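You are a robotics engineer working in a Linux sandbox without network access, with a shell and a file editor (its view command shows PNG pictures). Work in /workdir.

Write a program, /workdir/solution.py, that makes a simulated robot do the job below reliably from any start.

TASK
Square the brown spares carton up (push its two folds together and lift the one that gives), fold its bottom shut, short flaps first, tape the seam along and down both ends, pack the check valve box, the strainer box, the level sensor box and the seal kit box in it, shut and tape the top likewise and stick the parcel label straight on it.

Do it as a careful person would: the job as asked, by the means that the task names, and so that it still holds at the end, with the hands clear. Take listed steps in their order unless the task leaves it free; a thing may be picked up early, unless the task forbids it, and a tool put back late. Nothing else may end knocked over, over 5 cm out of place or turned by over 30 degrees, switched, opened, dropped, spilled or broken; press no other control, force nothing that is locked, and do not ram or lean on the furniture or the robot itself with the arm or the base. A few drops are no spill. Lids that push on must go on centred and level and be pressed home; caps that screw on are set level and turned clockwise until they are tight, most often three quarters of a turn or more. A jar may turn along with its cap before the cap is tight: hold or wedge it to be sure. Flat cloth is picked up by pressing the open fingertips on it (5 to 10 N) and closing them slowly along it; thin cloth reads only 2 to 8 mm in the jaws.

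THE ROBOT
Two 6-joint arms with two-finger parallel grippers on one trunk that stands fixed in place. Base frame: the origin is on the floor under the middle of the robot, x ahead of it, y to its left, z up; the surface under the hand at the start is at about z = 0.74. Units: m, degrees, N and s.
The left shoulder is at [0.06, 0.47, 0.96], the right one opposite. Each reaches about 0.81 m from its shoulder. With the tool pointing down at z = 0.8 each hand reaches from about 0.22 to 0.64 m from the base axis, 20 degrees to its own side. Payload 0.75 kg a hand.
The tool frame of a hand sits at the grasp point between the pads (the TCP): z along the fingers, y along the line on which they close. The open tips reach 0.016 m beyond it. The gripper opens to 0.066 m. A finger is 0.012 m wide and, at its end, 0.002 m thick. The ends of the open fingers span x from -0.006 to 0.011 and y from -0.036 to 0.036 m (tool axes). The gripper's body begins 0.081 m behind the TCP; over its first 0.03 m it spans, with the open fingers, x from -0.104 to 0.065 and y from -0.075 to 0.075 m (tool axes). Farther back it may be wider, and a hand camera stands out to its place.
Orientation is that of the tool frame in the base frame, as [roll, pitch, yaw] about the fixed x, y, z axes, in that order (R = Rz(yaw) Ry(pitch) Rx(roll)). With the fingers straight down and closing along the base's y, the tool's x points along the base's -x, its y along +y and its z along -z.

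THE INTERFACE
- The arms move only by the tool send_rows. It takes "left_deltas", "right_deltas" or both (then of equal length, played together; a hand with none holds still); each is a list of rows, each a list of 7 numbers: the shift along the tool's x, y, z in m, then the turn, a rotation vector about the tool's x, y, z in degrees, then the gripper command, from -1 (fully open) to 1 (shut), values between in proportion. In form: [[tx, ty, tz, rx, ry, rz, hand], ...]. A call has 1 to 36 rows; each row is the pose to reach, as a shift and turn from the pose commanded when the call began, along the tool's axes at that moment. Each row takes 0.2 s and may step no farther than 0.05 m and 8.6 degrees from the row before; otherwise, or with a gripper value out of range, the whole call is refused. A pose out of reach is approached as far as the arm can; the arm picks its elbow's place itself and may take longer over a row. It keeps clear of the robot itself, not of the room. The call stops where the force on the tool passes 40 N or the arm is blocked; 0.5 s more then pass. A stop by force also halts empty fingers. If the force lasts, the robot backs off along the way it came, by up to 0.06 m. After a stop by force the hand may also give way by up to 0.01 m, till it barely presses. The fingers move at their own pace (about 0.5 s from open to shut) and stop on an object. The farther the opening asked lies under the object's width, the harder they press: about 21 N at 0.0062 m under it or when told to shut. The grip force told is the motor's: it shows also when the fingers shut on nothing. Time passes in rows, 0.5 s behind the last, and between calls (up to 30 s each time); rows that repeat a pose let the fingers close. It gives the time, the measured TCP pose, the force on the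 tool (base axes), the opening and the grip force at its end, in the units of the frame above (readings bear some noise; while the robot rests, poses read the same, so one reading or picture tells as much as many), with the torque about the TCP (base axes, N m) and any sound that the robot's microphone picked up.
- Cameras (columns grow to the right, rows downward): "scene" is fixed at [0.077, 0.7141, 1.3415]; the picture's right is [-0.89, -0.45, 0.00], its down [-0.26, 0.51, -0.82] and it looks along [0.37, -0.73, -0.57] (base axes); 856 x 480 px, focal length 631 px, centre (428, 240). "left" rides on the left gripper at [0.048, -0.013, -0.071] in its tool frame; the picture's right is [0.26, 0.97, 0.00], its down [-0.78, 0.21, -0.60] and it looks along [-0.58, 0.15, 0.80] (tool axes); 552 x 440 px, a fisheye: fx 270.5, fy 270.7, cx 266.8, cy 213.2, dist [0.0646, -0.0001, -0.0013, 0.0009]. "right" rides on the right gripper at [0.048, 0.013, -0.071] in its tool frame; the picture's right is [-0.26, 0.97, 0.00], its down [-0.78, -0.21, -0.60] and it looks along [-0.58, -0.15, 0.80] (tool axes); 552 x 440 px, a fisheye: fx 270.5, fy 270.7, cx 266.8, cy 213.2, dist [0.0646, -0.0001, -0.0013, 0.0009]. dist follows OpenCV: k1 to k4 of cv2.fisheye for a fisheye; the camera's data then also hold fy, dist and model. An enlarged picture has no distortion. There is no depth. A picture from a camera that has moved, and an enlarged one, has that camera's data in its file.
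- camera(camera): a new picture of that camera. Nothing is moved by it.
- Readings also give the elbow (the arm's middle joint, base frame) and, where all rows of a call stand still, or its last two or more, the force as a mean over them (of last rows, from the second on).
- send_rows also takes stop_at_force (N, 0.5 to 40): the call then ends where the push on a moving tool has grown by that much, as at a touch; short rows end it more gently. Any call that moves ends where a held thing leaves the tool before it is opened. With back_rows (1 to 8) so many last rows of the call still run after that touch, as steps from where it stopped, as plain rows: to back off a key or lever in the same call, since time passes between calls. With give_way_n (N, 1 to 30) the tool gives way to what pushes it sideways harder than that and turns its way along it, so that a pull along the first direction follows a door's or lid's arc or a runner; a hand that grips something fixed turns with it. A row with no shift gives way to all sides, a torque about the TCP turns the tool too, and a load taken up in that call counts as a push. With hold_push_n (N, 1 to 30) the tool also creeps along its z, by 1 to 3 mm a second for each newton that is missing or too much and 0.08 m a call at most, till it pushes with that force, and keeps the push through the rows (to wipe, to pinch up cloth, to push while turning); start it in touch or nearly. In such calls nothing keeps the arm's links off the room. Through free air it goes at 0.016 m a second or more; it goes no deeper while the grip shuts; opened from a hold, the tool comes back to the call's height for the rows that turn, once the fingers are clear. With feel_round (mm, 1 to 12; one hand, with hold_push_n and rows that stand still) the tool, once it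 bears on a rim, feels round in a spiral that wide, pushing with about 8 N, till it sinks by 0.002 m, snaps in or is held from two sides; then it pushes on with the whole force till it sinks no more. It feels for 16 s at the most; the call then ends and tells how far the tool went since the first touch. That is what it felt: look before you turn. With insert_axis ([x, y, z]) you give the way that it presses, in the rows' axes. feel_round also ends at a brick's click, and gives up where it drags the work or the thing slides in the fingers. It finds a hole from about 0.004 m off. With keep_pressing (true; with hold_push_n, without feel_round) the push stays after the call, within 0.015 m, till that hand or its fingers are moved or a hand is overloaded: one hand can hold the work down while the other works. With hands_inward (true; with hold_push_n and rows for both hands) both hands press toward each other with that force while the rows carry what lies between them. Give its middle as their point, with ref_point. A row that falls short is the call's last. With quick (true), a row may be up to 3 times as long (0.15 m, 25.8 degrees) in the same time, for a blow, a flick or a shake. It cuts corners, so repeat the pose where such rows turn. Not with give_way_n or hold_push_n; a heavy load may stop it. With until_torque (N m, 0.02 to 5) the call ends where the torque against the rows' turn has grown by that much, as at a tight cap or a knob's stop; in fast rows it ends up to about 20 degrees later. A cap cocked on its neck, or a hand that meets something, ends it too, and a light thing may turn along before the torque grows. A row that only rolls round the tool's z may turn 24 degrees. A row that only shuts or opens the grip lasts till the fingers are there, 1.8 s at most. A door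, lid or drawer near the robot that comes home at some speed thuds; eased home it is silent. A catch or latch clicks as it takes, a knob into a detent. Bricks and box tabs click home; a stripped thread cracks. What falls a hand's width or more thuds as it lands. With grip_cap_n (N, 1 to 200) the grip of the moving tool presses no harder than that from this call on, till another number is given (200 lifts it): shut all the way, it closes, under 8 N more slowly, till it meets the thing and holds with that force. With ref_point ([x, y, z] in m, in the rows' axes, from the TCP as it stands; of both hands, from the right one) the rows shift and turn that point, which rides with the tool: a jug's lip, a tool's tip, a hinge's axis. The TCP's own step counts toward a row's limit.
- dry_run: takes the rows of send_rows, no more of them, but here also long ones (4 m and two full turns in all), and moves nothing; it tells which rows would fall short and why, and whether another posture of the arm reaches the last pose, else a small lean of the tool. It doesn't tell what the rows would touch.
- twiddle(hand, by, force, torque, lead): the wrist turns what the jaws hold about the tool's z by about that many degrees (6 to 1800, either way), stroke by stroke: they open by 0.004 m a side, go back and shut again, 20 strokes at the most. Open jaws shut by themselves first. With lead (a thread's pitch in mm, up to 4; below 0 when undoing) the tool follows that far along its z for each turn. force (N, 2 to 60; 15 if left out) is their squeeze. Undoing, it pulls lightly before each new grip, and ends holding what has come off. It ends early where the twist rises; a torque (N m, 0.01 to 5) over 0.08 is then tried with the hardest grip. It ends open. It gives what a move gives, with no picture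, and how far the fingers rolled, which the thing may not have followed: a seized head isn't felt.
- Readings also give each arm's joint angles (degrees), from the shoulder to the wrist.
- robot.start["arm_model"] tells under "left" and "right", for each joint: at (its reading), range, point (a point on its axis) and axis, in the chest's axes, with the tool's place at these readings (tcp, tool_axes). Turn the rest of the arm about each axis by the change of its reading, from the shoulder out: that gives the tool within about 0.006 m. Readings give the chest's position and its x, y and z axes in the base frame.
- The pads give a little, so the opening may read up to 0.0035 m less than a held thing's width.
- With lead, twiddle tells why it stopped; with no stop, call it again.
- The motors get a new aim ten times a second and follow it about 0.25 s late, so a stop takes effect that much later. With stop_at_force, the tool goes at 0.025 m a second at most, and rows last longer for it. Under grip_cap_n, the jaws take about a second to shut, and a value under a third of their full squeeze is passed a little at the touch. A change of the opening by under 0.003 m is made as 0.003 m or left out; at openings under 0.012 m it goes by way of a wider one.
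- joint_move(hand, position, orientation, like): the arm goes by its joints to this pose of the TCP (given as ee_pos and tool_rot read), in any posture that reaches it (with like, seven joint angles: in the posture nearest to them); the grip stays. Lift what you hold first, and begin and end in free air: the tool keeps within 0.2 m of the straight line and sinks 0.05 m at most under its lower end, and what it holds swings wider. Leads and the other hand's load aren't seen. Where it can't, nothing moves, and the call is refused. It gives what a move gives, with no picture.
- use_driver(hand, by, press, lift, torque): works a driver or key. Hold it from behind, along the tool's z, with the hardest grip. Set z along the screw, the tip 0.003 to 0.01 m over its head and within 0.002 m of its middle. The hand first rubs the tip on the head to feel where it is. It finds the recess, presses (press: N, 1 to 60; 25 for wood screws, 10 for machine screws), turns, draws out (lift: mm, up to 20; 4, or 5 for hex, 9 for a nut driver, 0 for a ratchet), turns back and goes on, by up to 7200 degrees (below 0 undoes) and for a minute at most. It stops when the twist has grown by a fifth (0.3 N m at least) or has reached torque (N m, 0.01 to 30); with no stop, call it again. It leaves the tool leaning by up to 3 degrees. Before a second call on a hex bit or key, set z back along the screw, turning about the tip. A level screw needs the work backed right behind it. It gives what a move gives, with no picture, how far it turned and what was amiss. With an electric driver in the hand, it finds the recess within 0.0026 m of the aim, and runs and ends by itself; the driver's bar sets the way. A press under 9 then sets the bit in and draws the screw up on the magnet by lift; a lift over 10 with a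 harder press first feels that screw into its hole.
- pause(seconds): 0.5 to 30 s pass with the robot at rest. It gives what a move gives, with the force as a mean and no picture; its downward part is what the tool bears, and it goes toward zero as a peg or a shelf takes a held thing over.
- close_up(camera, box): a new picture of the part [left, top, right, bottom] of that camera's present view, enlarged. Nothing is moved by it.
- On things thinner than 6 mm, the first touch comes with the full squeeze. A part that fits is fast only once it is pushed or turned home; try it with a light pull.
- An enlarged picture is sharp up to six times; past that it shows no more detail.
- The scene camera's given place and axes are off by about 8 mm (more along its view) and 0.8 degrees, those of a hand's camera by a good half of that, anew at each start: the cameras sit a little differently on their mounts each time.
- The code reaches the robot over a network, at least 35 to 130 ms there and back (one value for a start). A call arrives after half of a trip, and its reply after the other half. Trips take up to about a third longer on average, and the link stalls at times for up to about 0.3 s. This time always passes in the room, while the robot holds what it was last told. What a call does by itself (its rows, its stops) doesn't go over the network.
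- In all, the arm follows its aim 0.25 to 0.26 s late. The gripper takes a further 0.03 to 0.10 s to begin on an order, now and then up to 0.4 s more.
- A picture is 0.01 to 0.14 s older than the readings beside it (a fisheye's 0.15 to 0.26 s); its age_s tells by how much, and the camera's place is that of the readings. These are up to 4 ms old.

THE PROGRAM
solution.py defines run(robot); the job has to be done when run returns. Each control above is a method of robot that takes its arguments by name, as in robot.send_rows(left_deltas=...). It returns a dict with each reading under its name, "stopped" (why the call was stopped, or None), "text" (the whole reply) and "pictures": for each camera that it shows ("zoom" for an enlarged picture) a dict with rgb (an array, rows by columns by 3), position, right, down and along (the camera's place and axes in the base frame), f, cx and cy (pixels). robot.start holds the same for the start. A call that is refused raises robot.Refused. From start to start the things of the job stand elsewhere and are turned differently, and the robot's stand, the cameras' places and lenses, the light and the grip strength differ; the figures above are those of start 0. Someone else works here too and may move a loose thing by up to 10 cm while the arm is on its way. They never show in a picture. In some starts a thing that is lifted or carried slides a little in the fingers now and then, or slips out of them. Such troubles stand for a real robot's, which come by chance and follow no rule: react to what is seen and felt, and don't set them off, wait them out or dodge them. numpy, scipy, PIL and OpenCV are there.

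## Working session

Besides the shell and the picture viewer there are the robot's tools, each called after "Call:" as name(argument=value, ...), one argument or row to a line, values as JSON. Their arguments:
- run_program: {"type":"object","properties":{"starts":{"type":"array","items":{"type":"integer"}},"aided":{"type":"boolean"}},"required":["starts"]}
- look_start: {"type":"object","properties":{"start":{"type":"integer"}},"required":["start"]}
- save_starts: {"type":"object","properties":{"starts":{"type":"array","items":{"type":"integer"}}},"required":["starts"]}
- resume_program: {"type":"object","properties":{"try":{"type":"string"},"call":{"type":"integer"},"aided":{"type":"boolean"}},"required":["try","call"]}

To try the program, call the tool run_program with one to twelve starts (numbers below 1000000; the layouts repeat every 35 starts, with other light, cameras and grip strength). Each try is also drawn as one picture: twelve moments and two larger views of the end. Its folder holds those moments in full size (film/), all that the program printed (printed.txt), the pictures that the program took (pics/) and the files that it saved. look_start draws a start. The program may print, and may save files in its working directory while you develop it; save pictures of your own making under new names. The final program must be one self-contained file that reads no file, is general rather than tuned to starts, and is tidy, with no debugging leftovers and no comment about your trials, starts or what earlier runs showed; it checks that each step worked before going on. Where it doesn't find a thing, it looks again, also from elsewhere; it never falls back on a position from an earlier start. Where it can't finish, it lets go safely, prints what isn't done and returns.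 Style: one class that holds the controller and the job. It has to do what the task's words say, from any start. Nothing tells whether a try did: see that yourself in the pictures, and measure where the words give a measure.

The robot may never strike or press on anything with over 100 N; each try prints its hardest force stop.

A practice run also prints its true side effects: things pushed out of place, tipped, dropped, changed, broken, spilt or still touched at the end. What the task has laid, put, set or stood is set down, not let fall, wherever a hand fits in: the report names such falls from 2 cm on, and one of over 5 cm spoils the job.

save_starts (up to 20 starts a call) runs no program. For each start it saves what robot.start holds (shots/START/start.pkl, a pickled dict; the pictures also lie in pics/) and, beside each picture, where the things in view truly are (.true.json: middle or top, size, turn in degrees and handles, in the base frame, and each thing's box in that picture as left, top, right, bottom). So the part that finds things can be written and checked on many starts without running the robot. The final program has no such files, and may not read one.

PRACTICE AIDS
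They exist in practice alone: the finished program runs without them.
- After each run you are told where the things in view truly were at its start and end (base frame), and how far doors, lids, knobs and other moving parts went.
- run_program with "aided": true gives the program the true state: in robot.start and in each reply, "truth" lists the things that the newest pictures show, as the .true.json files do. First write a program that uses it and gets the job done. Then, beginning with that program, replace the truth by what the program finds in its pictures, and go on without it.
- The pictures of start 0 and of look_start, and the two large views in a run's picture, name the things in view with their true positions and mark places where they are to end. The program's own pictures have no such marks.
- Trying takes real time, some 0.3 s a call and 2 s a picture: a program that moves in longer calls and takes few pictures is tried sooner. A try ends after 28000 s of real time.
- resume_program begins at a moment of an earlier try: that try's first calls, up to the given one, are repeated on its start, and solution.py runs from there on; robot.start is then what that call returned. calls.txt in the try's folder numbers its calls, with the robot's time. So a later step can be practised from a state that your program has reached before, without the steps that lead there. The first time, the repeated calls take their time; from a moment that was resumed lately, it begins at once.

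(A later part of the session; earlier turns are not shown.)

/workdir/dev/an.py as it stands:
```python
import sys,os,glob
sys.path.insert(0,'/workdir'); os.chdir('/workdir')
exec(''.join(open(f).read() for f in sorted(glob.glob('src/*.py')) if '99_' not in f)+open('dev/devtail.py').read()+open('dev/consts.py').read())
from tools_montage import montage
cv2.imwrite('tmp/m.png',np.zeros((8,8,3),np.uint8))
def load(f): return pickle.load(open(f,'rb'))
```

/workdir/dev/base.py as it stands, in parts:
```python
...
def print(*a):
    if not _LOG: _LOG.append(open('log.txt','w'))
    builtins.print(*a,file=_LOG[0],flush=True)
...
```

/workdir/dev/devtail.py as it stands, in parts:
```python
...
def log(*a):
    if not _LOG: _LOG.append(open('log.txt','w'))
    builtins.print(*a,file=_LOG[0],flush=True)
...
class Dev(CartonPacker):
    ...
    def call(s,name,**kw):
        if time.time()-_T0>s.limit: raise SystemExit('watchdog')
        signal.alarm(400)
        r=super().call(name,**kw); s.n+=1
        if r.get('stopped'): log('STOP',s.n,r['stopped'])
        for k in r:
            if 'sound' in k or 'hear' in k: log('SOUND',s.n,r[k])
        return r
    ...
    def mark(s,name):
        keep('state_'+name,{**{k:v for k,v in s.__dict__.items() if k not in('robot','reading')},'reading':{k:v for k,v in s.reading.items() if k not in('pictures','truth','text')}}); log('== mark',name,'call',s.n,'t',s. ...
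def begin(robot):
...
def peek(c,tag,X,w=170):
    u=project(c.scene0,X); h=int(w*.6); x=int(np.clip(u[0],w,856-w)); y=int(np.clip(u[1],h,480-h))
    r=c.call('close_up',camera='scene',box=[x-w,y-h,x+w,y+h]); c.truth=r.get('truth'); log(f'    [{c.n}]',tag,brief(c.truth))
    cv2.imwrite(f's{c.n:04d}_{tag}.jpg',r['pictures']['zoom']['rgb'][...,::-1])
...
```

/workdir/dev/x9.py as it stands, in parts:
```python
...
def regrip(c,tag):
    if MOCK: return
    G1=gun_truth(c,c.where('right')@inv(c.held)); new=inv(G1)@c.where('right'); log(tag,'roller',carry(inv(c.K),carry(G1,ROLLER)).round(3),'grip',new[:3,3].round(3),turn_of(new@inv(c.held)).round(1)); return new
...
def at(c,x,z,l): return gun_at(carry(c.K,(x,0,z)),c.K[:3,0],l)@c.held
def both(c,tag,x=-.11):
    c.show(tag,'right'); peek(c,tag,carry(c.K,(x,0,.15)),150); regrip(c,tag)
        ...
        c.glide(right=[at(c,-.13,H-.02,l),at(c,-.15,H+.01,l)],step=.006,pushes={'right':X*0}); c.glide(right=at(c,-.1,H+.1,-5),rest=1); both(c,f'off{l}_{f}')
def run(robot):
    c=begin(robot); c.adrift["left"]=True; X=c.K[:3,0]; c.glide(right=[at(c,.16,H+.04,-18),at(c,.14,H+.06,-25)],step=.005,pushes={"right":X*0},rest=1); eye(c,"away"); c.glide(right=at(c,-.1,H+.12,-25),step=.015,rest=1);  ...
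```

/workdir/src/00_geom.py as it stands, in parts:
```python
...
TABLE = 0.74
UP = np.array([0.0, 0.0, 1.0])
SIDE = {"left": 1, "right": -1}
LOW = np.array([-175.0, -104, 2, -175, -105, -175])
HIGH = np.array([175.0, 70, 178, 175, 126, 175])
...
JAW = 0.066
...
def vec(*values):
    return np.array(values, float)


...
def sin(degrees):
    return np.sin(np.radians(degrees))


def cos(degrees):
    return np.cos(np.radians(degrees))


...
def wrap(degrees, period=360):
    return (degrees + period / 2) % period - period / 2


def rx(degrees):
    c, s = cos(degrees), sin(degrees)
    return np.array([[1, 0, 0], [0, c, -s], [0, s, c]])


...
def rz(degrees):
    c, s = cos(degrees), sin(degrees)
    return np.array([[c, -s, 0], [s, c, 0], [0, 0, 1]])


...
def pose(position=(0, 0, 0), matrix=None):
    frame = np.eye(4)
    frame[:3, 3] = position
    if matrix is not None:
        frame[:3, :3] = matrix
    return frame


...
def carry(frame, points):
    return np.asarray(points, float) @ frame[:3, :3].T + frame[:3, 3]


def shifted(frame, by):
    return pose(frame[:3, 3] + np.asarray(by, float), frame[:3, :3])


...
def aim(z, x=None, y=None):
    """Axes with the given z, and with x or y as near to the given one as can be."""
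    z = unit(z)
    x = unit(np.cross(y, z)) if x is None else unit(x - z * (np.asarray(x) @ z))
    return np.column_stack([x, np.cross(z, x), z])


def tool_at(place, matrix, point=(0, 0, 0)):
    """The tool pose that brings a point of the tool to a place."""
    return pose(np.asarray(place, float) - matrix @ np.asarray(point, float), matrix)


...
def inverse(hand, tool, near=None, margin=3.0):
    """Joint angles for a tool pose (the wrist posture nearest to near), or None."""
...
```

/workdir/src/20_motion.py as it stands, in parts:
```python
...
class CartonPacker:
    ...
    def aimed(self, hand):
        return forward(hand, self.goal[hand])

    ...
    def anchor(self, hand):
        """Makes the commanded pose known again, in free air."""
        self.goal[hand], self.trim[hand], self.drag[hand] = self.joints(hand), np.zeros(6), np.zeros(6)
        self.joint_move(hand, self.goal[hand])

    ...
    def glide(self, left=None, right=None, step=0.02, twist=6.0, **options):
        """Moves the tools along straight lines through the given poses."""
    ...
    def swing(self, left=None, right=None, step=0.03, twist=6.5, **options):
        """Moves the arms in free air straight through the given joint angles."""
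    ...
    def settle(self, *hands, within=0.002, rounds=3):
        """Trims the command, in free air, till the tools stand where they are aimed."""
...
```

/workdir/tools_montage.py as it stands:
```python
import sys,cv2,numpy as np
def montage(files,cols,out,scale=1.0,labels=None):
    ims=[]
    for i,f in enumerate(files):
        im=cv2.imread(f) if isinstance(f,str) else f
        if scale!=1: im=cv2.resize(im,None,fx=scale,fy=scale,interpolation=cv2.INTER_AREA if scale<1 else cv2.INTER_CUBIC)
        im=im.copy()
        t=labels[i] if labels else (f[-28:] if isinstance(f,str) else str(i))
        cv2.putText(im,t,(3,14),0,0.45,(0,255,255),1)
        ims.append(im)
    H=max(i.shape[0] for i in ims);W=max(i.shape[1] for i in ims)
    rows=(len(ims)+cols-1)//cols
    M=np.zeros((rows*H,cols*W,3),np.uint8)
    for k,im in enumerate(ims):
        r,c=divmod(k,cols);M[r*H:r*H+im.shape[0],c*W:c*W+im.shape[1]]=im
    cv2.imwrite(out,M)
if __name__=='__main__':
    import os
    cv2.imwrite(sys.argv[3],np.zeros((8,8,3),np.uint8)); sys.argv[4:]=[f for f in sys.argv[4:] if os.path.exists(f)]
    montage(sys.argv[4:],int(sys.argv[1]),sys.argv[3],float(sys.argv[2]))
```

Call:
resume_program(
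  try="030_start14",
  call=137,
  aided=true,
)

```text
start 14: the program ran to its end; ended at 340 s after 54 calls; force stops 1, the hardest at 40 N; side effects: pk carton back bottom is still touched; pk carton front bottom is still touched; pk gun is still touched; picture: runs/031_start14/film.png
truly, at the start (base frame, m): brown spares carton middle [0.417, -0.181, 0.742], turned -88.0 degrees; check valve box middle [0.47, 0.027, 0.757], turned -165.0 degrees; brown spares carton inside top [0.375, -0.183, 0.818], turned -88.0 degrees; strainer box middle [0.405, 0.126, 0.76], turned 55.0 degrees; level sensor box middle [0.302, 0.059, 0.755], turned 96.0 degrees; seal kit box middle [0.488, 0.253, 0.754], turned 151.0 degrees; parcel label middle [0.577, 0.062, 0.815], turned -93.0 degrees; brown spares carton left bottom flap middle [0.333, -0.149, 0.748], turned to 0.0 degrees (shut 90.0, open 0.0); brown spares carton left wall middle [0.415, -0.146, 0.748], turned to 2.0 degrees (shut 90.0, open 0.0); brown spares carton front bottom flap middle [0.33, -0.185, 0.742], turned to 0.0 degrees (shut 90.0, open 0.0); brown spares carton left top flap middle [0.498, -0.143, 0.748], turned to 0.0 degrees (shut 90.0, open 0.0); brown spares carton front top flap middle [0.503, -0.178, 0.742], turned to 0.0 degrees (shut 90.0, open 0.0); brown spares carton back bottom flap middle [0.336, -0.334, 0.751], turned to 0.0 degrees (shut 90.0, open 0.0); brown spares carton back wall middle [0.422, -0.331, 0.751], turned to 178.0 degrees (shut 90.0, open 0.0); brown spares carton back top flap middle [0.508, -0.328, 0.751], turned to 0.0 degrees (shut 90.0, open 0.0); label feeder middle [0.603, 0.061, 0.777], turned -93.0 degrees
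truly, at the end (base frame, m): brown spares carton middle [0.318, -0.089, 0.864], turned -106.0 degrees; check valve box middle [0.47, 0.027, 0.757], turned -165.0 degrees; brown spares carton inside top [0.392, -0.11, 0.906], turned -106.0 degrees; strainer box middle [0.405, 0.127, 0.76], turned 55.0 degrees; level sensor box middle [0.302, 0.059, 0.755], turned 96.0 degrees; seal kit box middle [0.488, 0.253, 0.754], turned 151.0 degrees; parcel label middle [0.577, 0.062, 0.815], turned -93.0 degrees; brown spares carton left bottom flap middle [0.41, -0.041, 0.908], turned to 89.8 degrees (shut 90.0, open 0.0); brown spares carton front bottom flap middle [0.355, -0.099, 0.912], turned to 90.1 degrees (shut 90.0, open 0.0); brown spares carton back bottom flap middle [0.428, -0.126, 0.912], turned to 89.9 degrees (shut 90.0, open 0.0); brown spares carton left wall middle [0.422, -0.005, 0.864], turned to 87.8 degrees (shut 90.0, open 0.0); blue tape gun middle [0.348, -0.272, 1.147], turned 57.0 degrees; brown spares carton back wall middle [0.465, -0.136, 0.864], turned to 92.2 degrees (shut 90.0, open 0.0); brown spares carton right bottom flap middle [0.373, -0.184, 0.908], turned to 89.8 degrees (shut 90.0, open 0.0); brown spares carton left top flap middle [0.422, -0.005, 0.781], turned to -0.0 degrees (shut 90.0, open 0.0); brown spares carton front top flap middle [0.319, -0.09, 0.778], turned to 2.0 degrees (shut 90.0, open 0.0)
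truly, parts that move: brown spares carton left bottom flap turns from 90 (shut) to 0 (open) degrees: 0 at the start, 0 to 90 on the way, 89.8 at the end; brown spares carton left wall turns from 90 (shut) to 0 (open) degrees: 2 at the start, 2 to 87.8 on the way, 87.8 at the end; brown spares carton front bottom flap turns from 90 (shut) to 0 (open) degrees: 0 at the start, 0 to 90.3 on the way, 90.1 at the end; brown spares carton left top flap turns from 90 (shut) to 0 (open) degrees: 0 at the start, 0 to 0 on the way, -0 at the end; brown spares carton front top flap turns from 90 (shut) to 0 (open) degrees: 0 at the start, 0 to 2 on the way, 2 at the end; brown spares carton back bottom flap turns from 90 (shut) to 0 (open) degrees: 0 at the start, 0 to 90.3 on the way, 89.9 at the end; brown spares carton back wall turns from 90 (shut) to 0 (open) degrees: 178 at the start, 92.2 to 178 on the way, 92.2 at the end; brown spares carton back top flap turns from 90 (shut) to 0 (open) degrees: 0 at the start, 0 to 0.4 on the way, 0 at the end
```

```bash
cd /workdir; cat > lg2 <<'E'
#!/bin/bash
grep -v "^    \[" runs/$1/log.txt | sed -E 's/grip \[.*\] \[/[/; s/ q=.*//; s/ +/ /g' | cut -c1-${2:-110}
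E
chmod +x lg2; ./lg2 031_start14; python3 tools_montage.py 3 0.6 tmp/m.png runs/031_start14/*_away.jpg runs/031_start14/*_lw.jpg runs/031_start14/*_off*.jpg
```

```text
[138] away r p=[ 0.406 -0.091 1.146] e=[ 0 -1 13] a=[ 1.7 -1.1 -0.4] F=[ 9 18 4] o=0.0221
away roller [0.146 0.001 0.253] [-1.2 1.1 0.4]
SOUND 141 snap
pre roller [-0.141 0.004 0.109] [-1.3 1.1 0.4]
[157] up0_5 r p=[ 0.353 -0.265 1.09 ] e=[-3 2 4] a=[0. 0. 1.5] F=[ 2 -1 -14] o=0.0223
up0_5 roller [-0.124 0.006 0.158] [ 2. -0.1 -0.9]
[160] off0_5 r p=[ 0.356 -0.266 1.207] e=[-1 -4 5] a=[ 0.2 -0.1 0.1] F=[ -4 -11 -15] o=0.0221
off0_5 roller [-0.106 0.002 0.277] [ 1.2 -0. -0.5]
pre roller [-0.141 -0. 0.112] [-0.3 0.3 -0.6]
[167] up-27_5 r p=[ 0.331 -0.345 1.05 ] e=[-1 4 -1] a=[-0.5 -0.1 1.4] F=[ 4 0 -14] o=0.0225
up-27_5 roller [-0.126 0.006 0.148] [ 1.9 -0. -2.2]
[170] off-27_5 r p=[ 0.355 -0.265 1.203] e=[-2 -2 0] a=[ 0.6 -0.1 -0.1] F=[ -5 -10 -15] o=0.0222
off-27_5 roller [-0.105 0.001 0.273] [ 2.5 -1. -0.6]
pre roller [-0.143 -0.003 0.111] [ 0.3 -0.7 -1.1]
[177] up-27_8 r p=[ 0.331 -0.343 1.049] e=[-1 7 -2] a=[ 0.1 -0.3 1.3] F=[ 5 -2 -14] o=0.0232
up-27_8 roller [-0.126 0.003 0.144] [ 0.3 -0.7 -4.1]
[180] off-27_8 r p=[ 0.355 -0.266 1.206] e=[-2 -2 1] a=[ 0.1 -0.4 -0.7] F=[ -5 -10 -15] o=0.0223
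off-27_8 roller [-0.103 -0.013 0.274] [-3.8 -3. 0.3]
pre roller [-0.139 -0.015 0.112] [-1.8 -3.4 0.1]
[187] up0_8 r p=[ 0.357 -0.26 1.087] e=[ 1 7 -3] a=[-0.1 -0.5 1.4] F=[ 2 -1 -14] o=0.0232
up0_8 roller [-0.124 -0.001 0.149] [-0.2 -0.4 -2.7]
[190] off0_8 r p=[ 0.359 -0.262 1.204] e=[ 1 0 -2] a=[-0.5 -0.4 -0.3] F=[ -5 -10 -15] o=0.0225
off0_8 roller [-0.102 -0.003 0.27 ] [ 2.2 -0.6 -0.3]
```

View /workdir/tmp/m.png

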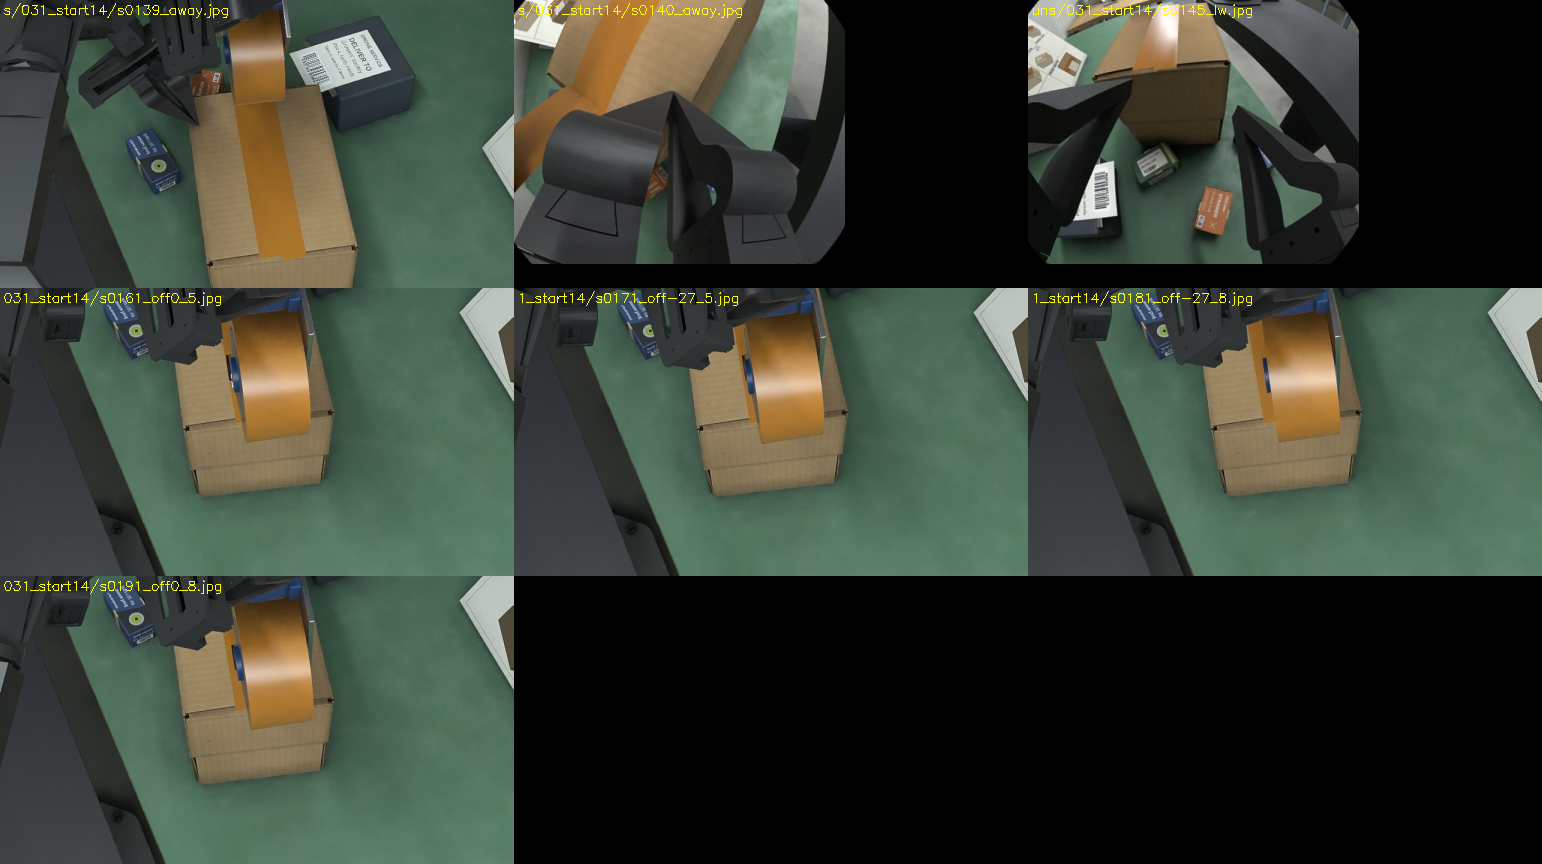

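```bash
cd /workdir
python3 - <<'E'
s=open('dev/x9.py').read()
a=s.index('def run(robot)')
s=s[:a]+'''def heard(c): return c.last_sound
def low(c,f=15):
    K=c.K; X=K[:3,0]; T=lambda z: tool_at(carry(K,(.08,0,H+z)),aim(-X*sin(50)-UP*cos(50),UP-X),(-.006,0,.016))
    c.glide(left=shifted(c.aimed('left'),UP*.04),pushes={'left':np.zeros(3)},step=.01)
    c.swing(left=inverse('left',T(.04),c.goal['left']),gaps={'left':JAW}); c.glide(left=T(.003),step=.01,rest=1); c.glide(left=[T(.002),T(.001),T(0)],pushes={'left':-UP*f},rest=1)
def starts(c):
    X,Y=c.K[:3,0],c.K[:3,1]; r=.012; c.push['right']=np.zeros(3); c.anchor('right')
    for l,y in ((-18,0),(10,0),(35,0),(55,0),(-18,-.045)):
        A=lambda x,z,l=l: shifted(at(c,x,H+r+z,l),Y*y)
        c.glide(right=[A(-.09,.05),A(-.09,.012)],step=.015,rest=1); c.settle('right'); peek(c,'pre',carry(c.K,(-.11,0,.15)),150); c.held=regrip(c,'pre') if not MOCK else c.held
        x=-.09; c.sounds=[]
        for f in (1,2,3,4,5.5,7,9):
            x+=.005; c.glide(right=A(x,0),step=.004,pushes={'right':-UP*f},rest=2)
            if c.sounds: break
        log('LEAN',l,y,'force',f,c.sounds); both(c,f'on{l}')
        c.glide(right=[A(x+.01,.04,0),A(x-.06,.08,0)],step=.01,pushes={'right':X*0},rest=1); log(c.sounds)
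def run(robot):
    c=begin(robot); c.adrift["left"]=True; X=c.K[:3,0]; c.glide(right=[at(c,.16,H+.04,-18),at(c,.14,H+.06,-25),at(c,-.1,H+.12,-25)],step=.012,pushes={"right":X*0},rest=1); low(c); c.mark('taped'); starts(c)
'''
open('dev/x9.py','w').write(s)
s=open('dev/devtail.py').read()
s=s.replace("log('SOUND',s.n,r[k])","log('SOUND',s.n,r[k]); s.sounds=[*getattr(s,'sounds',[]),(k,r[k])]")
open('dev/devtail.py','w').write(s)
E
./mk dev/x9.py 030_start14 b65; timeout 100 python3 dev/mock.py 14; grep "q=" tmp/mock/log.txt | cut -c1-150
```

```text
resume call 137
14 FAILED                                                                                                                                                                                                      ~~~~~~^^^
  File "solution.py", line 586, in starts
    c.glide(right=[A(-.09,.05),A(-.09,.012)],step=.015,rest=1); c.settle('right'); peek(c,'pre',carry(c.K,(-.11,0,.15)),150); c.held=regrip(c,'pre') if not MOCK else c.held
    ~~~~~~~^^^^^^^^^^^^^^^^^^^^^^^^^^^^^^^^^^^^^^^^^^^^^^^^^^^
  File "solution.py", line 356, in glide
    raise Trouble(f"the {hand} hand cannot reach {way[leg + 1][:3, 3].round(3)}")
<run_path>.Trouble: the right hand cannot reach [ 0.412 -0.071  1.114]

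[154] on-18 r p=[ 0.357 -0.26   1.088] e=[-1 -2 -9] a=[-1.7  1.2 -0.3] F=[0 1 1] o=0.0 q=[ 54 -19 117 -46  60 -85]
[168] on10 r p=[ 0.383 -0.166  1.105] e=[  0   3 -16] a=[-1.9  1.7 -0. ] F=[0 1 1] o=0.0 q=[  62   10   79  -47   90 -106]
[182] on35 r p=[ 0.407 -0.087  1.09 ] e=[  0   4 -13] a=[-0.9  1.1  0.1] F=[0 1 1] o=0.0 q=[  65   45   29  -58  116 -135]
```

```bash
cd /workdir; sed -i 's/((-18,0),(10,0),(35,0),(55,0),(-18,-.045))/((-18,0),(8,0),(28,0),(-18,.045))/; s/\[A(-.09,.05),A(-.09,.012)\]/[A(-.11,.03),A(-.09,.012)]/' dev/x9.py; ./mk dev/x9.py 030_start14 b65; timeout 100 python3 dev/mock.py 14
```

```text
resume call 137
14 ok t=88
```

Call:
resume_program(
  try="030_start14",
  call=137,
  aided=true,
)

```text
start 14: the program ran to its end; ended at 317 s after 38 calls; force stops 0; side effects: pk carton back bottom is still touched; pk carton front bottom is still touched; pk gun is still touched; picture: runs/032_start14/film.png
truly, at the start (base frame, m): brown spares carton middle [0.417, -0.181, 0.742], turned -88.0 degrees; check valve box middle [0.47, 0.027, 0.757], turned -165.0 degrees; brown spares carton inside top [0.375, -0.183, 0.818], turned -88.0 degrees; strainer box middle [0.405, 0.126, 0.76], turned 55.0 degrees; level sensor box middle [0.302, 0.059, 0.755], turned 96.0 degrees; seal kit box middle [0.488, 0.253, 0.754], turned 151.0 degrees; parcel label middle [0.577, 0.062, 0.815], turned -93.0 degrees; brown spares carton left bottom flap middle [0.333, -0.149, 0.748], turned to 0.0 degrees (shut 90.0, open 0.0); brown spares carton left wall middle [0.415, -0.146, 0.748], turned to 2.0 degrees (shut 90.0, open 0.0); brown spares carton front bottom flap middle [0.33, -0.185, 0.742], turned to 0.0 degrees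 (shut 90.0, open 0.0); brown spares carton left top flap middle [0.498, -0.143, 0.748], turned to 0.0 degrees (shut 90.0, open 0.0); brown spares carton front top flap middle [0.503, -0.178, 0.742], turned to 0.0 degrees (shut 90.0, open 0.0); brown spares carton back bottom flap middle [0.336, -0.334, 0.751], turned to 0.0 degrees (shut 90.0, open 0.0); brown spares carton back wall middle [0.422, -0.331, 0.751], turned to 178.0 degrees (shut 90.0, open 0.0); brown spares carton back top flap middle [0.508, -0.328, 0.751], turned to 0.0 degrees (shut 90.0, open 0.0); label feeder middle [0.603, 0.061, 0.777], turned -93.0 degrees
truly, at the end (base frame, m): brown spares carton middle [0.32, -0.09, 0.864], turned -106.0 degrees; brown spares carton inside top [0.393, -0.111, 0.906], turned -106.0 degrees; strainer box middle [0.405, 0.127, 0.76], turned 55.0 degrees; level sensor box middle [0.302, 0.059, 0.755], turned 96.0 degrees; parcel label middle [0.577, 0.062, 0.815], turned -93.0 degrees; blue tape gun middle [0.301, -0.264, 1.147], turned 100.0 degrees; brown spares carton front bottom flap middle [0.356, -0.1, 0.912], turned to 90.3 degrees (shut 90.0, open 0.0); brown spares carton back bottom flap middle [0.429, -0.127, 0.912], turned to 90.3 degrees (shut 90.0, open 0.0); brown spares carton back wall middle [0.466, -0.137, 0.864], turned to 92.2 degrees (shut 90.0, open 0.0); brown spares carton right bottom flap middle [0.374, -0.185, 0.908], turned to 90.0 degrees (shut 90.0, open 0.0); brown spares carton front top flap middle [0.32, -0.09, 0.778], turned to 1.2 degrees (shut 90.0, open 0.0); brown spares carton back top flap middle [0.466, -0.137, 0.778], turned to 0.2 degrees (shut 90.0, open 0.0); brown spares carton right wall middle [0.363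, -0.221, 0.864], turned to 87.8 degrees (shut 90.0, open 0.0); brown spares carton right top flap middle [0.363, -0.221, 0.782], turned to -0.0 degrees (shut 90.0, open 0.0); label feeder middle [0.603, 0.061, 0.777], turned -93.0 degrees
truly, parts that move: brown spares carton left bottom flap turns from 90 (shut) to 0 (open) degrees: 0 at the start, 0 to 0 on the way, 0 at the end; brown spares carton left wall turns from 90 (shut) to 0 (open) degrees: 2 at the start, 2 to 2 on the way, 2 at the end; brown spares carton front bottom flap turns from 90 (shut) to 0 (open) degrees: 0 at the start, 0 to 90.3 on the way, 90.3 at the end; brown spares carton left top flap turns from 90 (shut) to 0 (open) degrees: 0 at the start, 0 to 0 on the way, 0 at the end; brown spares carton front top flap turns from 90 (shut) to 0 (open) degrees: 0 at the start, 0 to 1.4 on the way, 1.2 at the end; brown spares carton back bottom flap turns from 90 (shut) to 0 (open) degrees: 0 at the start, 0 to 90.3 on the way, 90.3 at the end; brown spares carton back wall turns from 90 (shut) to 0 (open) degrees: 178 at the start, 92.2 to 178 on the way, 92.2 at the end; brown spares carton back top flap turns from 90 (shut) to 0 (open) degrees: 0 at the start, 0 to 0.2 on the way, 0.2 at the end
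```

```bash
cd /workdir; ./lg2 032_start14; python3 tools_montage.py 3 0.6 tmp/m.png runs/032_start14/*_on*.jpg runs/032_start14/*_pre.jpg
```

```text
SOUND 138 snap
== mark taped call 143 t 266.5 wall 11
pre roller [-0.088 0.004 0.198] [-1.4 1.4 0.2]
SOUND 147 rip
LEAN -18 0 force 1 [('heard', 'rip')]
[147] on-18 r p=[ 0.352 -0.289 1.097] e=[ 1 -1 -1] a=[ 0.5 0. -0.5] F=[2 2 6] o=0.0221
on-18 roller [-0.084 -0.001 0.186] [ 0.4 0.1 -0.1]
SOUND 149 snap
[('heard', 'rip'), ('heard', 'snap')]
pre roller [-0.091 -0. 0.198] [-2. -0.3 1.2]
SOUND 152 rip
LEAN 8 0 force 1 [('heard', 'rip')]
[152] on8 r p=[ 0.375 -0.203 1.12 ] e=[0 0 0] a=[ 0.5 -0.3 -0.2] F=[0 3 7] o=0.0221
on8 roller [-0.085 -0. 0.186] [ 0.8 0. -0.7]
SOUND 154 snap
[('heard', 'rip'), ('heard', 'snap')]
pre roller [-0.093 0.003 0.196] [ 0.9 0.5 -0.1]
SOUND 160 rip
LEAN 28 0 force 4 [('heard', 'rip')]
[160] on28 r p=[ 0.398 -0.122 1.109] e=[ 0 -1 0] a=[-0.1 -0.1 0.1] F=[ -8 -20 -8] o=0.0221
on28 roller [-0.071 -0. 0.185] [0.1 0.1 0.1]
SOUND 162 snap
[('heard', 'rip'), ('heard', 'snap')]
pre roller [-0.087 0.046 0.196] [ 0.9 0.2 -0.9]
LEAN -18 0.045 force 9 []
[173] on-18 r p=[ 0.315 -0.254 1.095] e=[ 0 -6 -2] a=[ 0.4 -0.3 -0.8] F=[ -5 -10 1] o=0.0219
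on-18 roller [-0.057 0.041 0.186] [-0.2 0. 0.8]
[]
```

View /workdir/tmp/m.png

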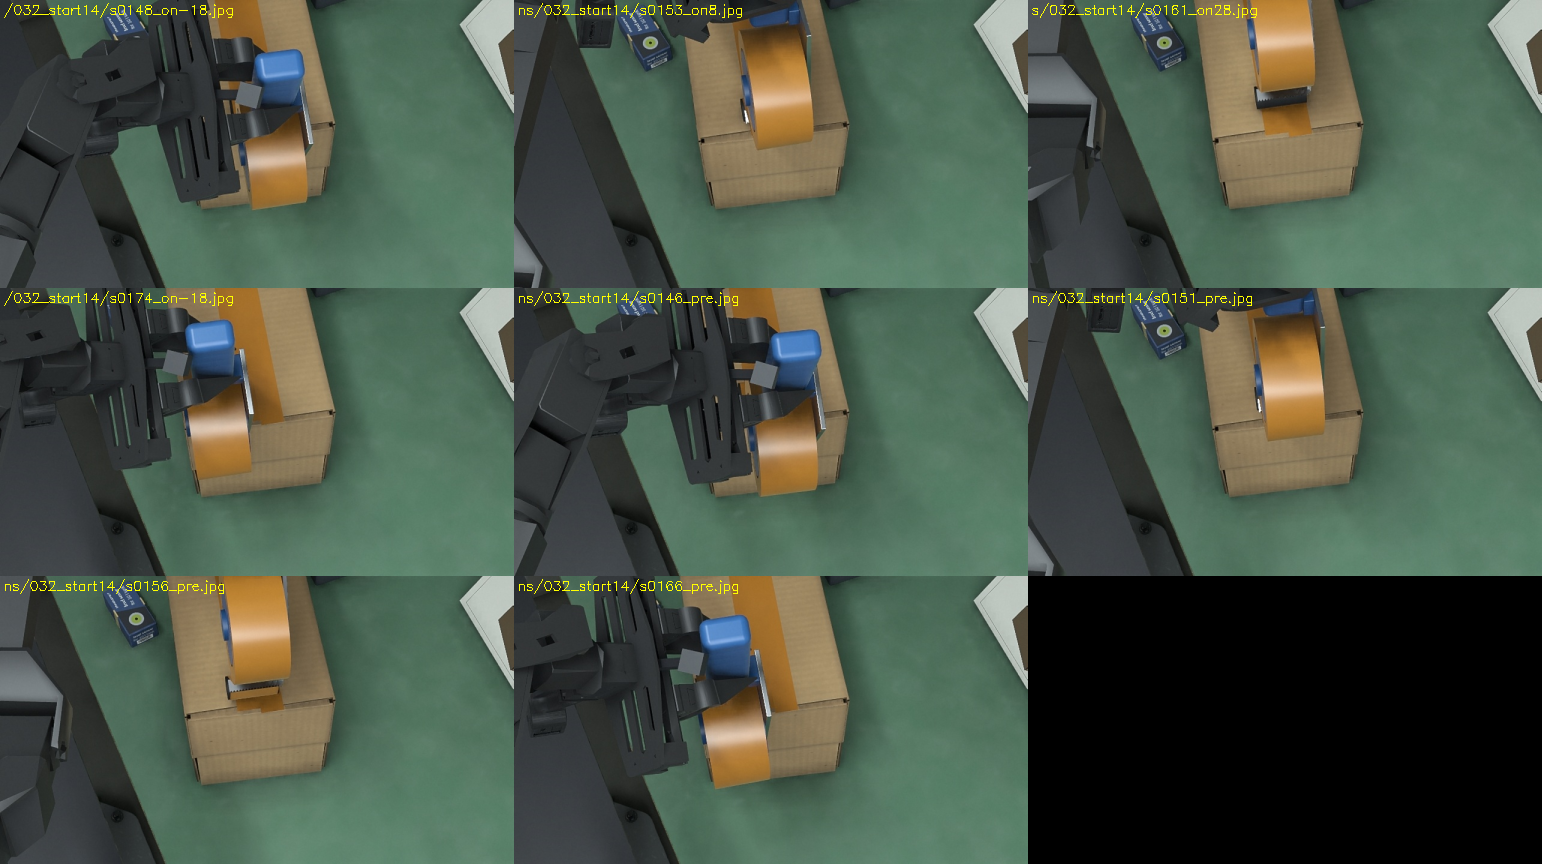

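```bash
cd /workdir
cat > dev/an_tape2.py <<'E'
exec(open('dev/an.py').read())
ROLLER=vec(.1415,-.0505,0)
def gun_at(P,s,lean):
    u=-UP*cos(lean)-s*sin(lean); w=np.cross(UP,s)
    return tool_at(P,np.column_stack([u,np.cross(w,u),w]),ROLLER)
def held(p,flip): return pose((-.052,-.017,-.006),aim(vec(cos(p),0,-sin(p)),vec(1 if flip else -1,0,0)))
def path(H,l0,l1,lt=0):
    W=[(-.135,H-.05,l0),(-.122,H-.05,l0),(-.122,H,l0),(-.11,H+.012,min(l0+30,lt)),(0,H+.012,lt),(.11,H+.012,max(lt,l1-10)),(.122,H,l1),(.122,H-.055,l1),(.15,H-.055,l1)]
    return [np.array(a)+(np.array(b)-a)*f for a,b in zip(W,W[1:]) for f in(0,.33,.66)]
def ok(x,y,s,H,l0,l1,p,flip,sign):
    K=pose((x,y,TABLE),rz(s)); q=None; Q=[]
    for X,z,l in path(H,l0,l1):
        T=gun_at(carry(K,(X,0,z)),K[:3,0],l)@held(p,flip)
        if q is None:
            q=inverse('right',T,None,-999)
            if q is None: return None
            if sign<0: q=vec(*q[:3],wrap(q[3]+180),-q[4],wrap(q[5]+180))
        n=inverse('right',T,q,5)
        if n is None or n[2]<32 or n[2]>158 or np.abs(n-q).max()>35: return None
        q=n; Q.append(q)
    return np.array(Q)
if __name__=='__main__':
  for flip in (0,1):
    for l0,l1 in ((-55,45),(-55,-10),(0,45)):
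        print('flip',flip,l0,l1)
        for s in range(70,181,10):
            o=[f"{x:.2f},{y:.2f}{'+' if sg>0 else '-'}" for x in(.34,.38,.42) for y in(-.26,-.2,-.14,-.08) for sg in(1,-1) if all(ok(x,y,s,H,l0,l1,50,flip,sg) is not None for H in(.1735,.105))]
            if o: print('  ',s,' '.join(o))
E
timeout 500 python3 dev/an_tape2.py
```

```text
flip 0 -55 45
flip 0 -55 -10
   140 0.38,-0.26+ 0.38,-0.26-
   150 0.34,-0.26+ 0.34,-0.20+
flip 0 0 45
   90 0.34,-0.26+
flip 1 -55 45
   130 0.42,-0.08+
flip 1 -55 -10
   120 0.42,-0.26+
   130 0.34,-0.26+ 0.38,-0.26+ 0.38,-0.20+ 0.42,-0.26+ 0.42,-0.20+ 0.42,-0.14+ 0.42,-0.08+
   140 0.34,-0.26+ 0.34,-0.20+ 0.34,-0.14+ 0.38,-0.26+ 0.38,-0.26- 0.38,-0.20+ 0.38,-0.14+ 0.38,-0.08+ 0.42,-0.08+
   150 0.34,-0.26+ 0.34,-0.20+ 0.34,-0.14+ 0.34,-0.08+
flip 1 0 45
   90 0.34,-0.26+
   100 0.34,-0.26+ 0.38,-0.26+ 0.42,-0.26+
   110 0.34,-0.26+ 0.34,-0.20+ 0.38,-0.26+ 0.38,-0.20+ 0.42,-0.26+ 0.42,-0.20+
   120 0.34,-0.20+ 0.34,-0.14+ 0.38,-0.20+ 0.38,-0.14+ 0.42,-0.14+
   130 0.34,-0.14+ 0.34,-0.08+ 0.38,-0.08+ 0.42,-0.08+
```

```bash
cd /workdir; cat > tmp/a.py <<'E'
__name__='x'
exec(open('dev/an_tape2.py').read())
for x,y,s in ((.42,-.08,130),(.40,-.15,125),(.40,-.18,115)):
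  K=pose((x,y,TABLE),rz(s)); print(x,y,s)
  for H in (.1735,.105):
    for X,z,l in [(-.135,H-.05,-55),(-.125,H-.05,-40),(-.11,H+.012,-25),(0,H+.012,0),(.11,H+.012,30),(.125,H-.055,45),(.15,H-.055,45)]:
        T=gun_at(carry(K,(X,0,z)),K[:3,0],l)@held(50,1); q=inverse('right',T,None,-999); print('  ',H,X,l,None if q is None else q.round())
for x,y,yaw in ((.493,-.593,12),(.61,-.48,28),(.42,-.41,7),(.62,-.62,20),(.42,-.62,28),(.62,-.41,7)):
    print(x,y,yaw,[inverse('right',pose((x,y,.769),rz(yaw))@held(50,f),None,-999).round() for f in(0,1)])
E
python3 tmp/a.py
```

```text
0.42 -0.08 130
   0.1735 -0.135 -55 [ -3.  41.  73.  75.  70. -48.]
   0.1735 -0.125 -40 [  3.  29.  82.  67.  59. -50.]
   0.1735 -0.11 -25 [ 11.  15.  81.  49.  53. -37.]
   0.1735 0 0 [45.  4. 87. -6. 39.  8.]
   0.1735 0.11 30 [ 79.  27.  59. -52.  70.  33.]
   0.1735 0.125 45 [ 86.  43.  52. -63.  76.  36.]
   0.1735 0.15 45 [ 88.  49.  40. -62.  80.  32.]
   0.105 -0.135 -55 [ -3.  48.  74.  78.  68. -56.]
   0.105 -0.125 -40 [  3.  35.  86.  73.  56. -61.]
   0.105 -0.11 -25 [ 11.  18.  90.  58.  46. -49.]
   0.105 0 0 [45.  6. 98. -9. 26. 11.]
   0.105 0.11 30 [ 79.  28.  71. -56.  62.  44.]
   0.105 0.125 45 [ 86.  47.  59. -66.  72.  46.]
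   0.105 0.15 45 [ 88.  52.  49. -65.  75.  42.]
0.4 -0.15 125
   0.1735 -0.135 -55 [-13.  33.  88.  75.  73. -56.]
   0.1735 -0.125 -40 [ -8.  20.  96.  69.  62. -58.]
   0.1735 -0.11 -25 [  1.   4.  96.  53.  55. -44.]
   0.1735 0 0 [ 41.  -8. 102.  -8.  37.  10.]
   0.1735 0.11 30 [ 79.  16.  76. -55.  70.  42.]
   0.1735 0.125 45 [ 87.  33.  70. -65.  77.  46.]
   0.1735 0.15 45 [ 88.  38.  62. -64.  80.  44.]
   0.105 -0.135 -55 [-13.  41.  89.  78.  71. -65.]
   0.105 -0.125 -40 [ -8.  27. 100.  75.  59. -70.]
   0.105 -0.11 -25 [  1.   8. 104.  61.  48. -58.]
   0.105 0 0 [ 41.  -6. 112. -12.  24.  14.]
   0.105 0.11 30 [ 79.  18.  86. -59.  63.  53.]
   0.105 0.125 45 [ 87.  38.  76. -67.  73.  56.]
   0.105 0.15 45 [ 88.  42.  68. -66.  76.  53.]
0.4 -0.18 115
   0.1735 -0.135 -55 [-22.  24. 104.  78.  70. -63.]
   0.1735 -0.125 -40 [-15.  11. 111.  72.  58. -63.]
   0.1735 -0.11 -25 [ -4.  -6. 107.  53.  50. -43.]
   0.1735 0 0 [ 42. -12. 105. -20.  40.  27.]
   0.1735 0.11 30 [ 77.  20.  70. -55.  77.  44.]
   0.1735 0.125 45 [ 83.  39.  60. -63.  84.  45.]
   0.1735 0.15 45 [ 84.  44.  50. -63.  88.  41.]
   0.105 -0.135 -55 [-22.  33. 106.  82.  68. -74.]
   0.105 -0.125 -40 [-15.  18. 115.  80.  55. -77.]
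   0.105 -0.11 -25 [ -4.  -1. 116.  64.  43. -58.]
   0.105 0 0 [ 42. -10. 116. -29.  27.  37.]
   0.105 0.11 30 [ 77.  22.  81. -58.  70.  55.]
   0.105 0.125 45 [ 83.  43.  67. -65.  80.  54.]
   0.105 0.15 45 [ 84.  47.  57. -64.  83.  51.]
0.493 -0.593 12 [array([-34.,  29., 128., -76., -29.,  36.]), array([ -34.,   29.,  128.,  -76.,  -29., -144.])]
0.61 -0.48 28 [array([ -15.,   39.,  105.,   79.,   27., -114.]), array([-15.,  39., 105.,  79.,  27.,  66.])]
0.42 -0.41 7 [array([  7.,  22., 155.,  -0., -37.,   0.]), array([   7.,   22.,  155.,   -0.,  -37., -180.])]
0.62 -0.62 20 [array([ -30.,   44.,   93.,   66.,   33., -104.]), array([-30.,  44.,  93.,  66.,  33.,  76.])]
0.42 -0.62 28 [array([ -50.,   30.,  126.,   73.,   41., -142.]), array([-50.,  30., 126.,  73.,  41.,  38.])]
0.62 -0.41 7 [array([  3.,  35., 112., -18.,  -8.,  15.]), array([   3.,   35.,  112.,  -18.,   -8., -165.])]
```

```bash
cd /workdir
cat > tmp/a.py <<'E'
exec(open('dev/an.py').read())
def trace(hand,Ts,sign=1):
    q=inverse(hand,Ts[0],None,-999)
    if q is None: return 'far'
    if sign<0: q=vec(*q[:3],wrap(q[3]+180),-q[4],wrap(q[5]+180))
    Q=[]
    for T in Ts:
        n=inverse(hand,T,q,-999)
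        if n is None: return 'far'
        n[[3,5]]=q[[3,5]]+wrap(n[[3,5]]-q[[3,5]]); q=n; Q.append(q)
    Q=np.array(Q); bad=(Q<LOW+4).any() or (Q>HIGH-4).any()
    return ('BAD ' if bad else 'ok  ')+' '.join(f'{a:.0f}..{b:.0f}' for a,b in zip(Q.min(0)[2:],Q.max(0)[2:]))
for x,y,sd in ((.40,-.16,120),(.40,-.14,105)):
  K=pose((x,y,TABLE),rz(sd)); print(sd)
  for hand in SIDE:
    s=SIDE[hand]
    for g in (1,-1):
      for up in (1,-1):
        for sg in (1,-1):
            o=[trace(hand,[K@pose((0,g*.073,H),rx(g*a))@pose((s*.088,0,.052),aim(vec(-s*sin(55),0,-cos(55)),UP*up)) for a in range(0,76,3)],sg) for H in(.1715,.1)]
            if not any(k.startswith(('BAD','far')) for k in o): print(' ',hand,'g',g,'up',up,sg,o)
E
python3 tmp/a.py
```

```text
120
  left g 1 up -1 1 ['ok  84..90 -37..118 10..49 -63..42', 'ok  88..91 -76..-56 -53..10 82..112']
  left g -1 up -1 1 ['ok  86..89 -113..25 11..52 -28..60', 'ok  86..91 15..88 -55..5 -115..-22']
  right g -1 up 1 1 ['ok  58..111 52..93 72..97 -38..71', 'ok  62..109 52..95 69..91 -48..64']
  right g -1 up -1 -1 ['ok  58..111 -128..-87 -97..-72 -38..71', 'ok  62..109 -128..-85 -91..-69 -48..64']
105
  left g 1 up 1 1 ['ok  81..95 51..98 14..65 116..132', 'ok  79..98 -90..-78 -66..-11 -110..-56']
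  left g 1 up 1 -1 ['ok  81..95 -129..-82 -65..-14 -64..-48', 'ok  79..98 90..102 11..66 70..124']
  left g 1 up -1 1 ['ok  81..95 51..98 14..65 -64..-48', 'ok  79..98 -90..-78 -66..-11 70..124']
  left g 1 up -1 -1 ['ok  81..95 -129..-82 -65..-14 116..132', 'ok  79..98 90..102 11..66 -110..-56']
  left g -1 up -1 -1 ['ok  79..100 -145..-125 -30..42 78..111', 'ok  83..99 -108..31 -49..-8 -95..92']
  right g 1 up 1 1 ['ok  79..118 53..60 73..113 59..123', 'ok  77..122 53..63 67..110 46..117']
  right g 1 up -1 1 ['ok  79..118 53..60 73..113 -121..-57', 'ok  77..122 53..63 67..110 -134..-63']
  right g -1 up 1 1 ['ok  80..126 56..113 57..80 -49..71', 'ok  84..124 58..116 57..75 -60..63']
  right g -1 up -1 -1 ['ok  80..126 -124..-67 -80..-57 -49..71', 'ok  84..124 -122..-64 -75..-57 -60..63']
```

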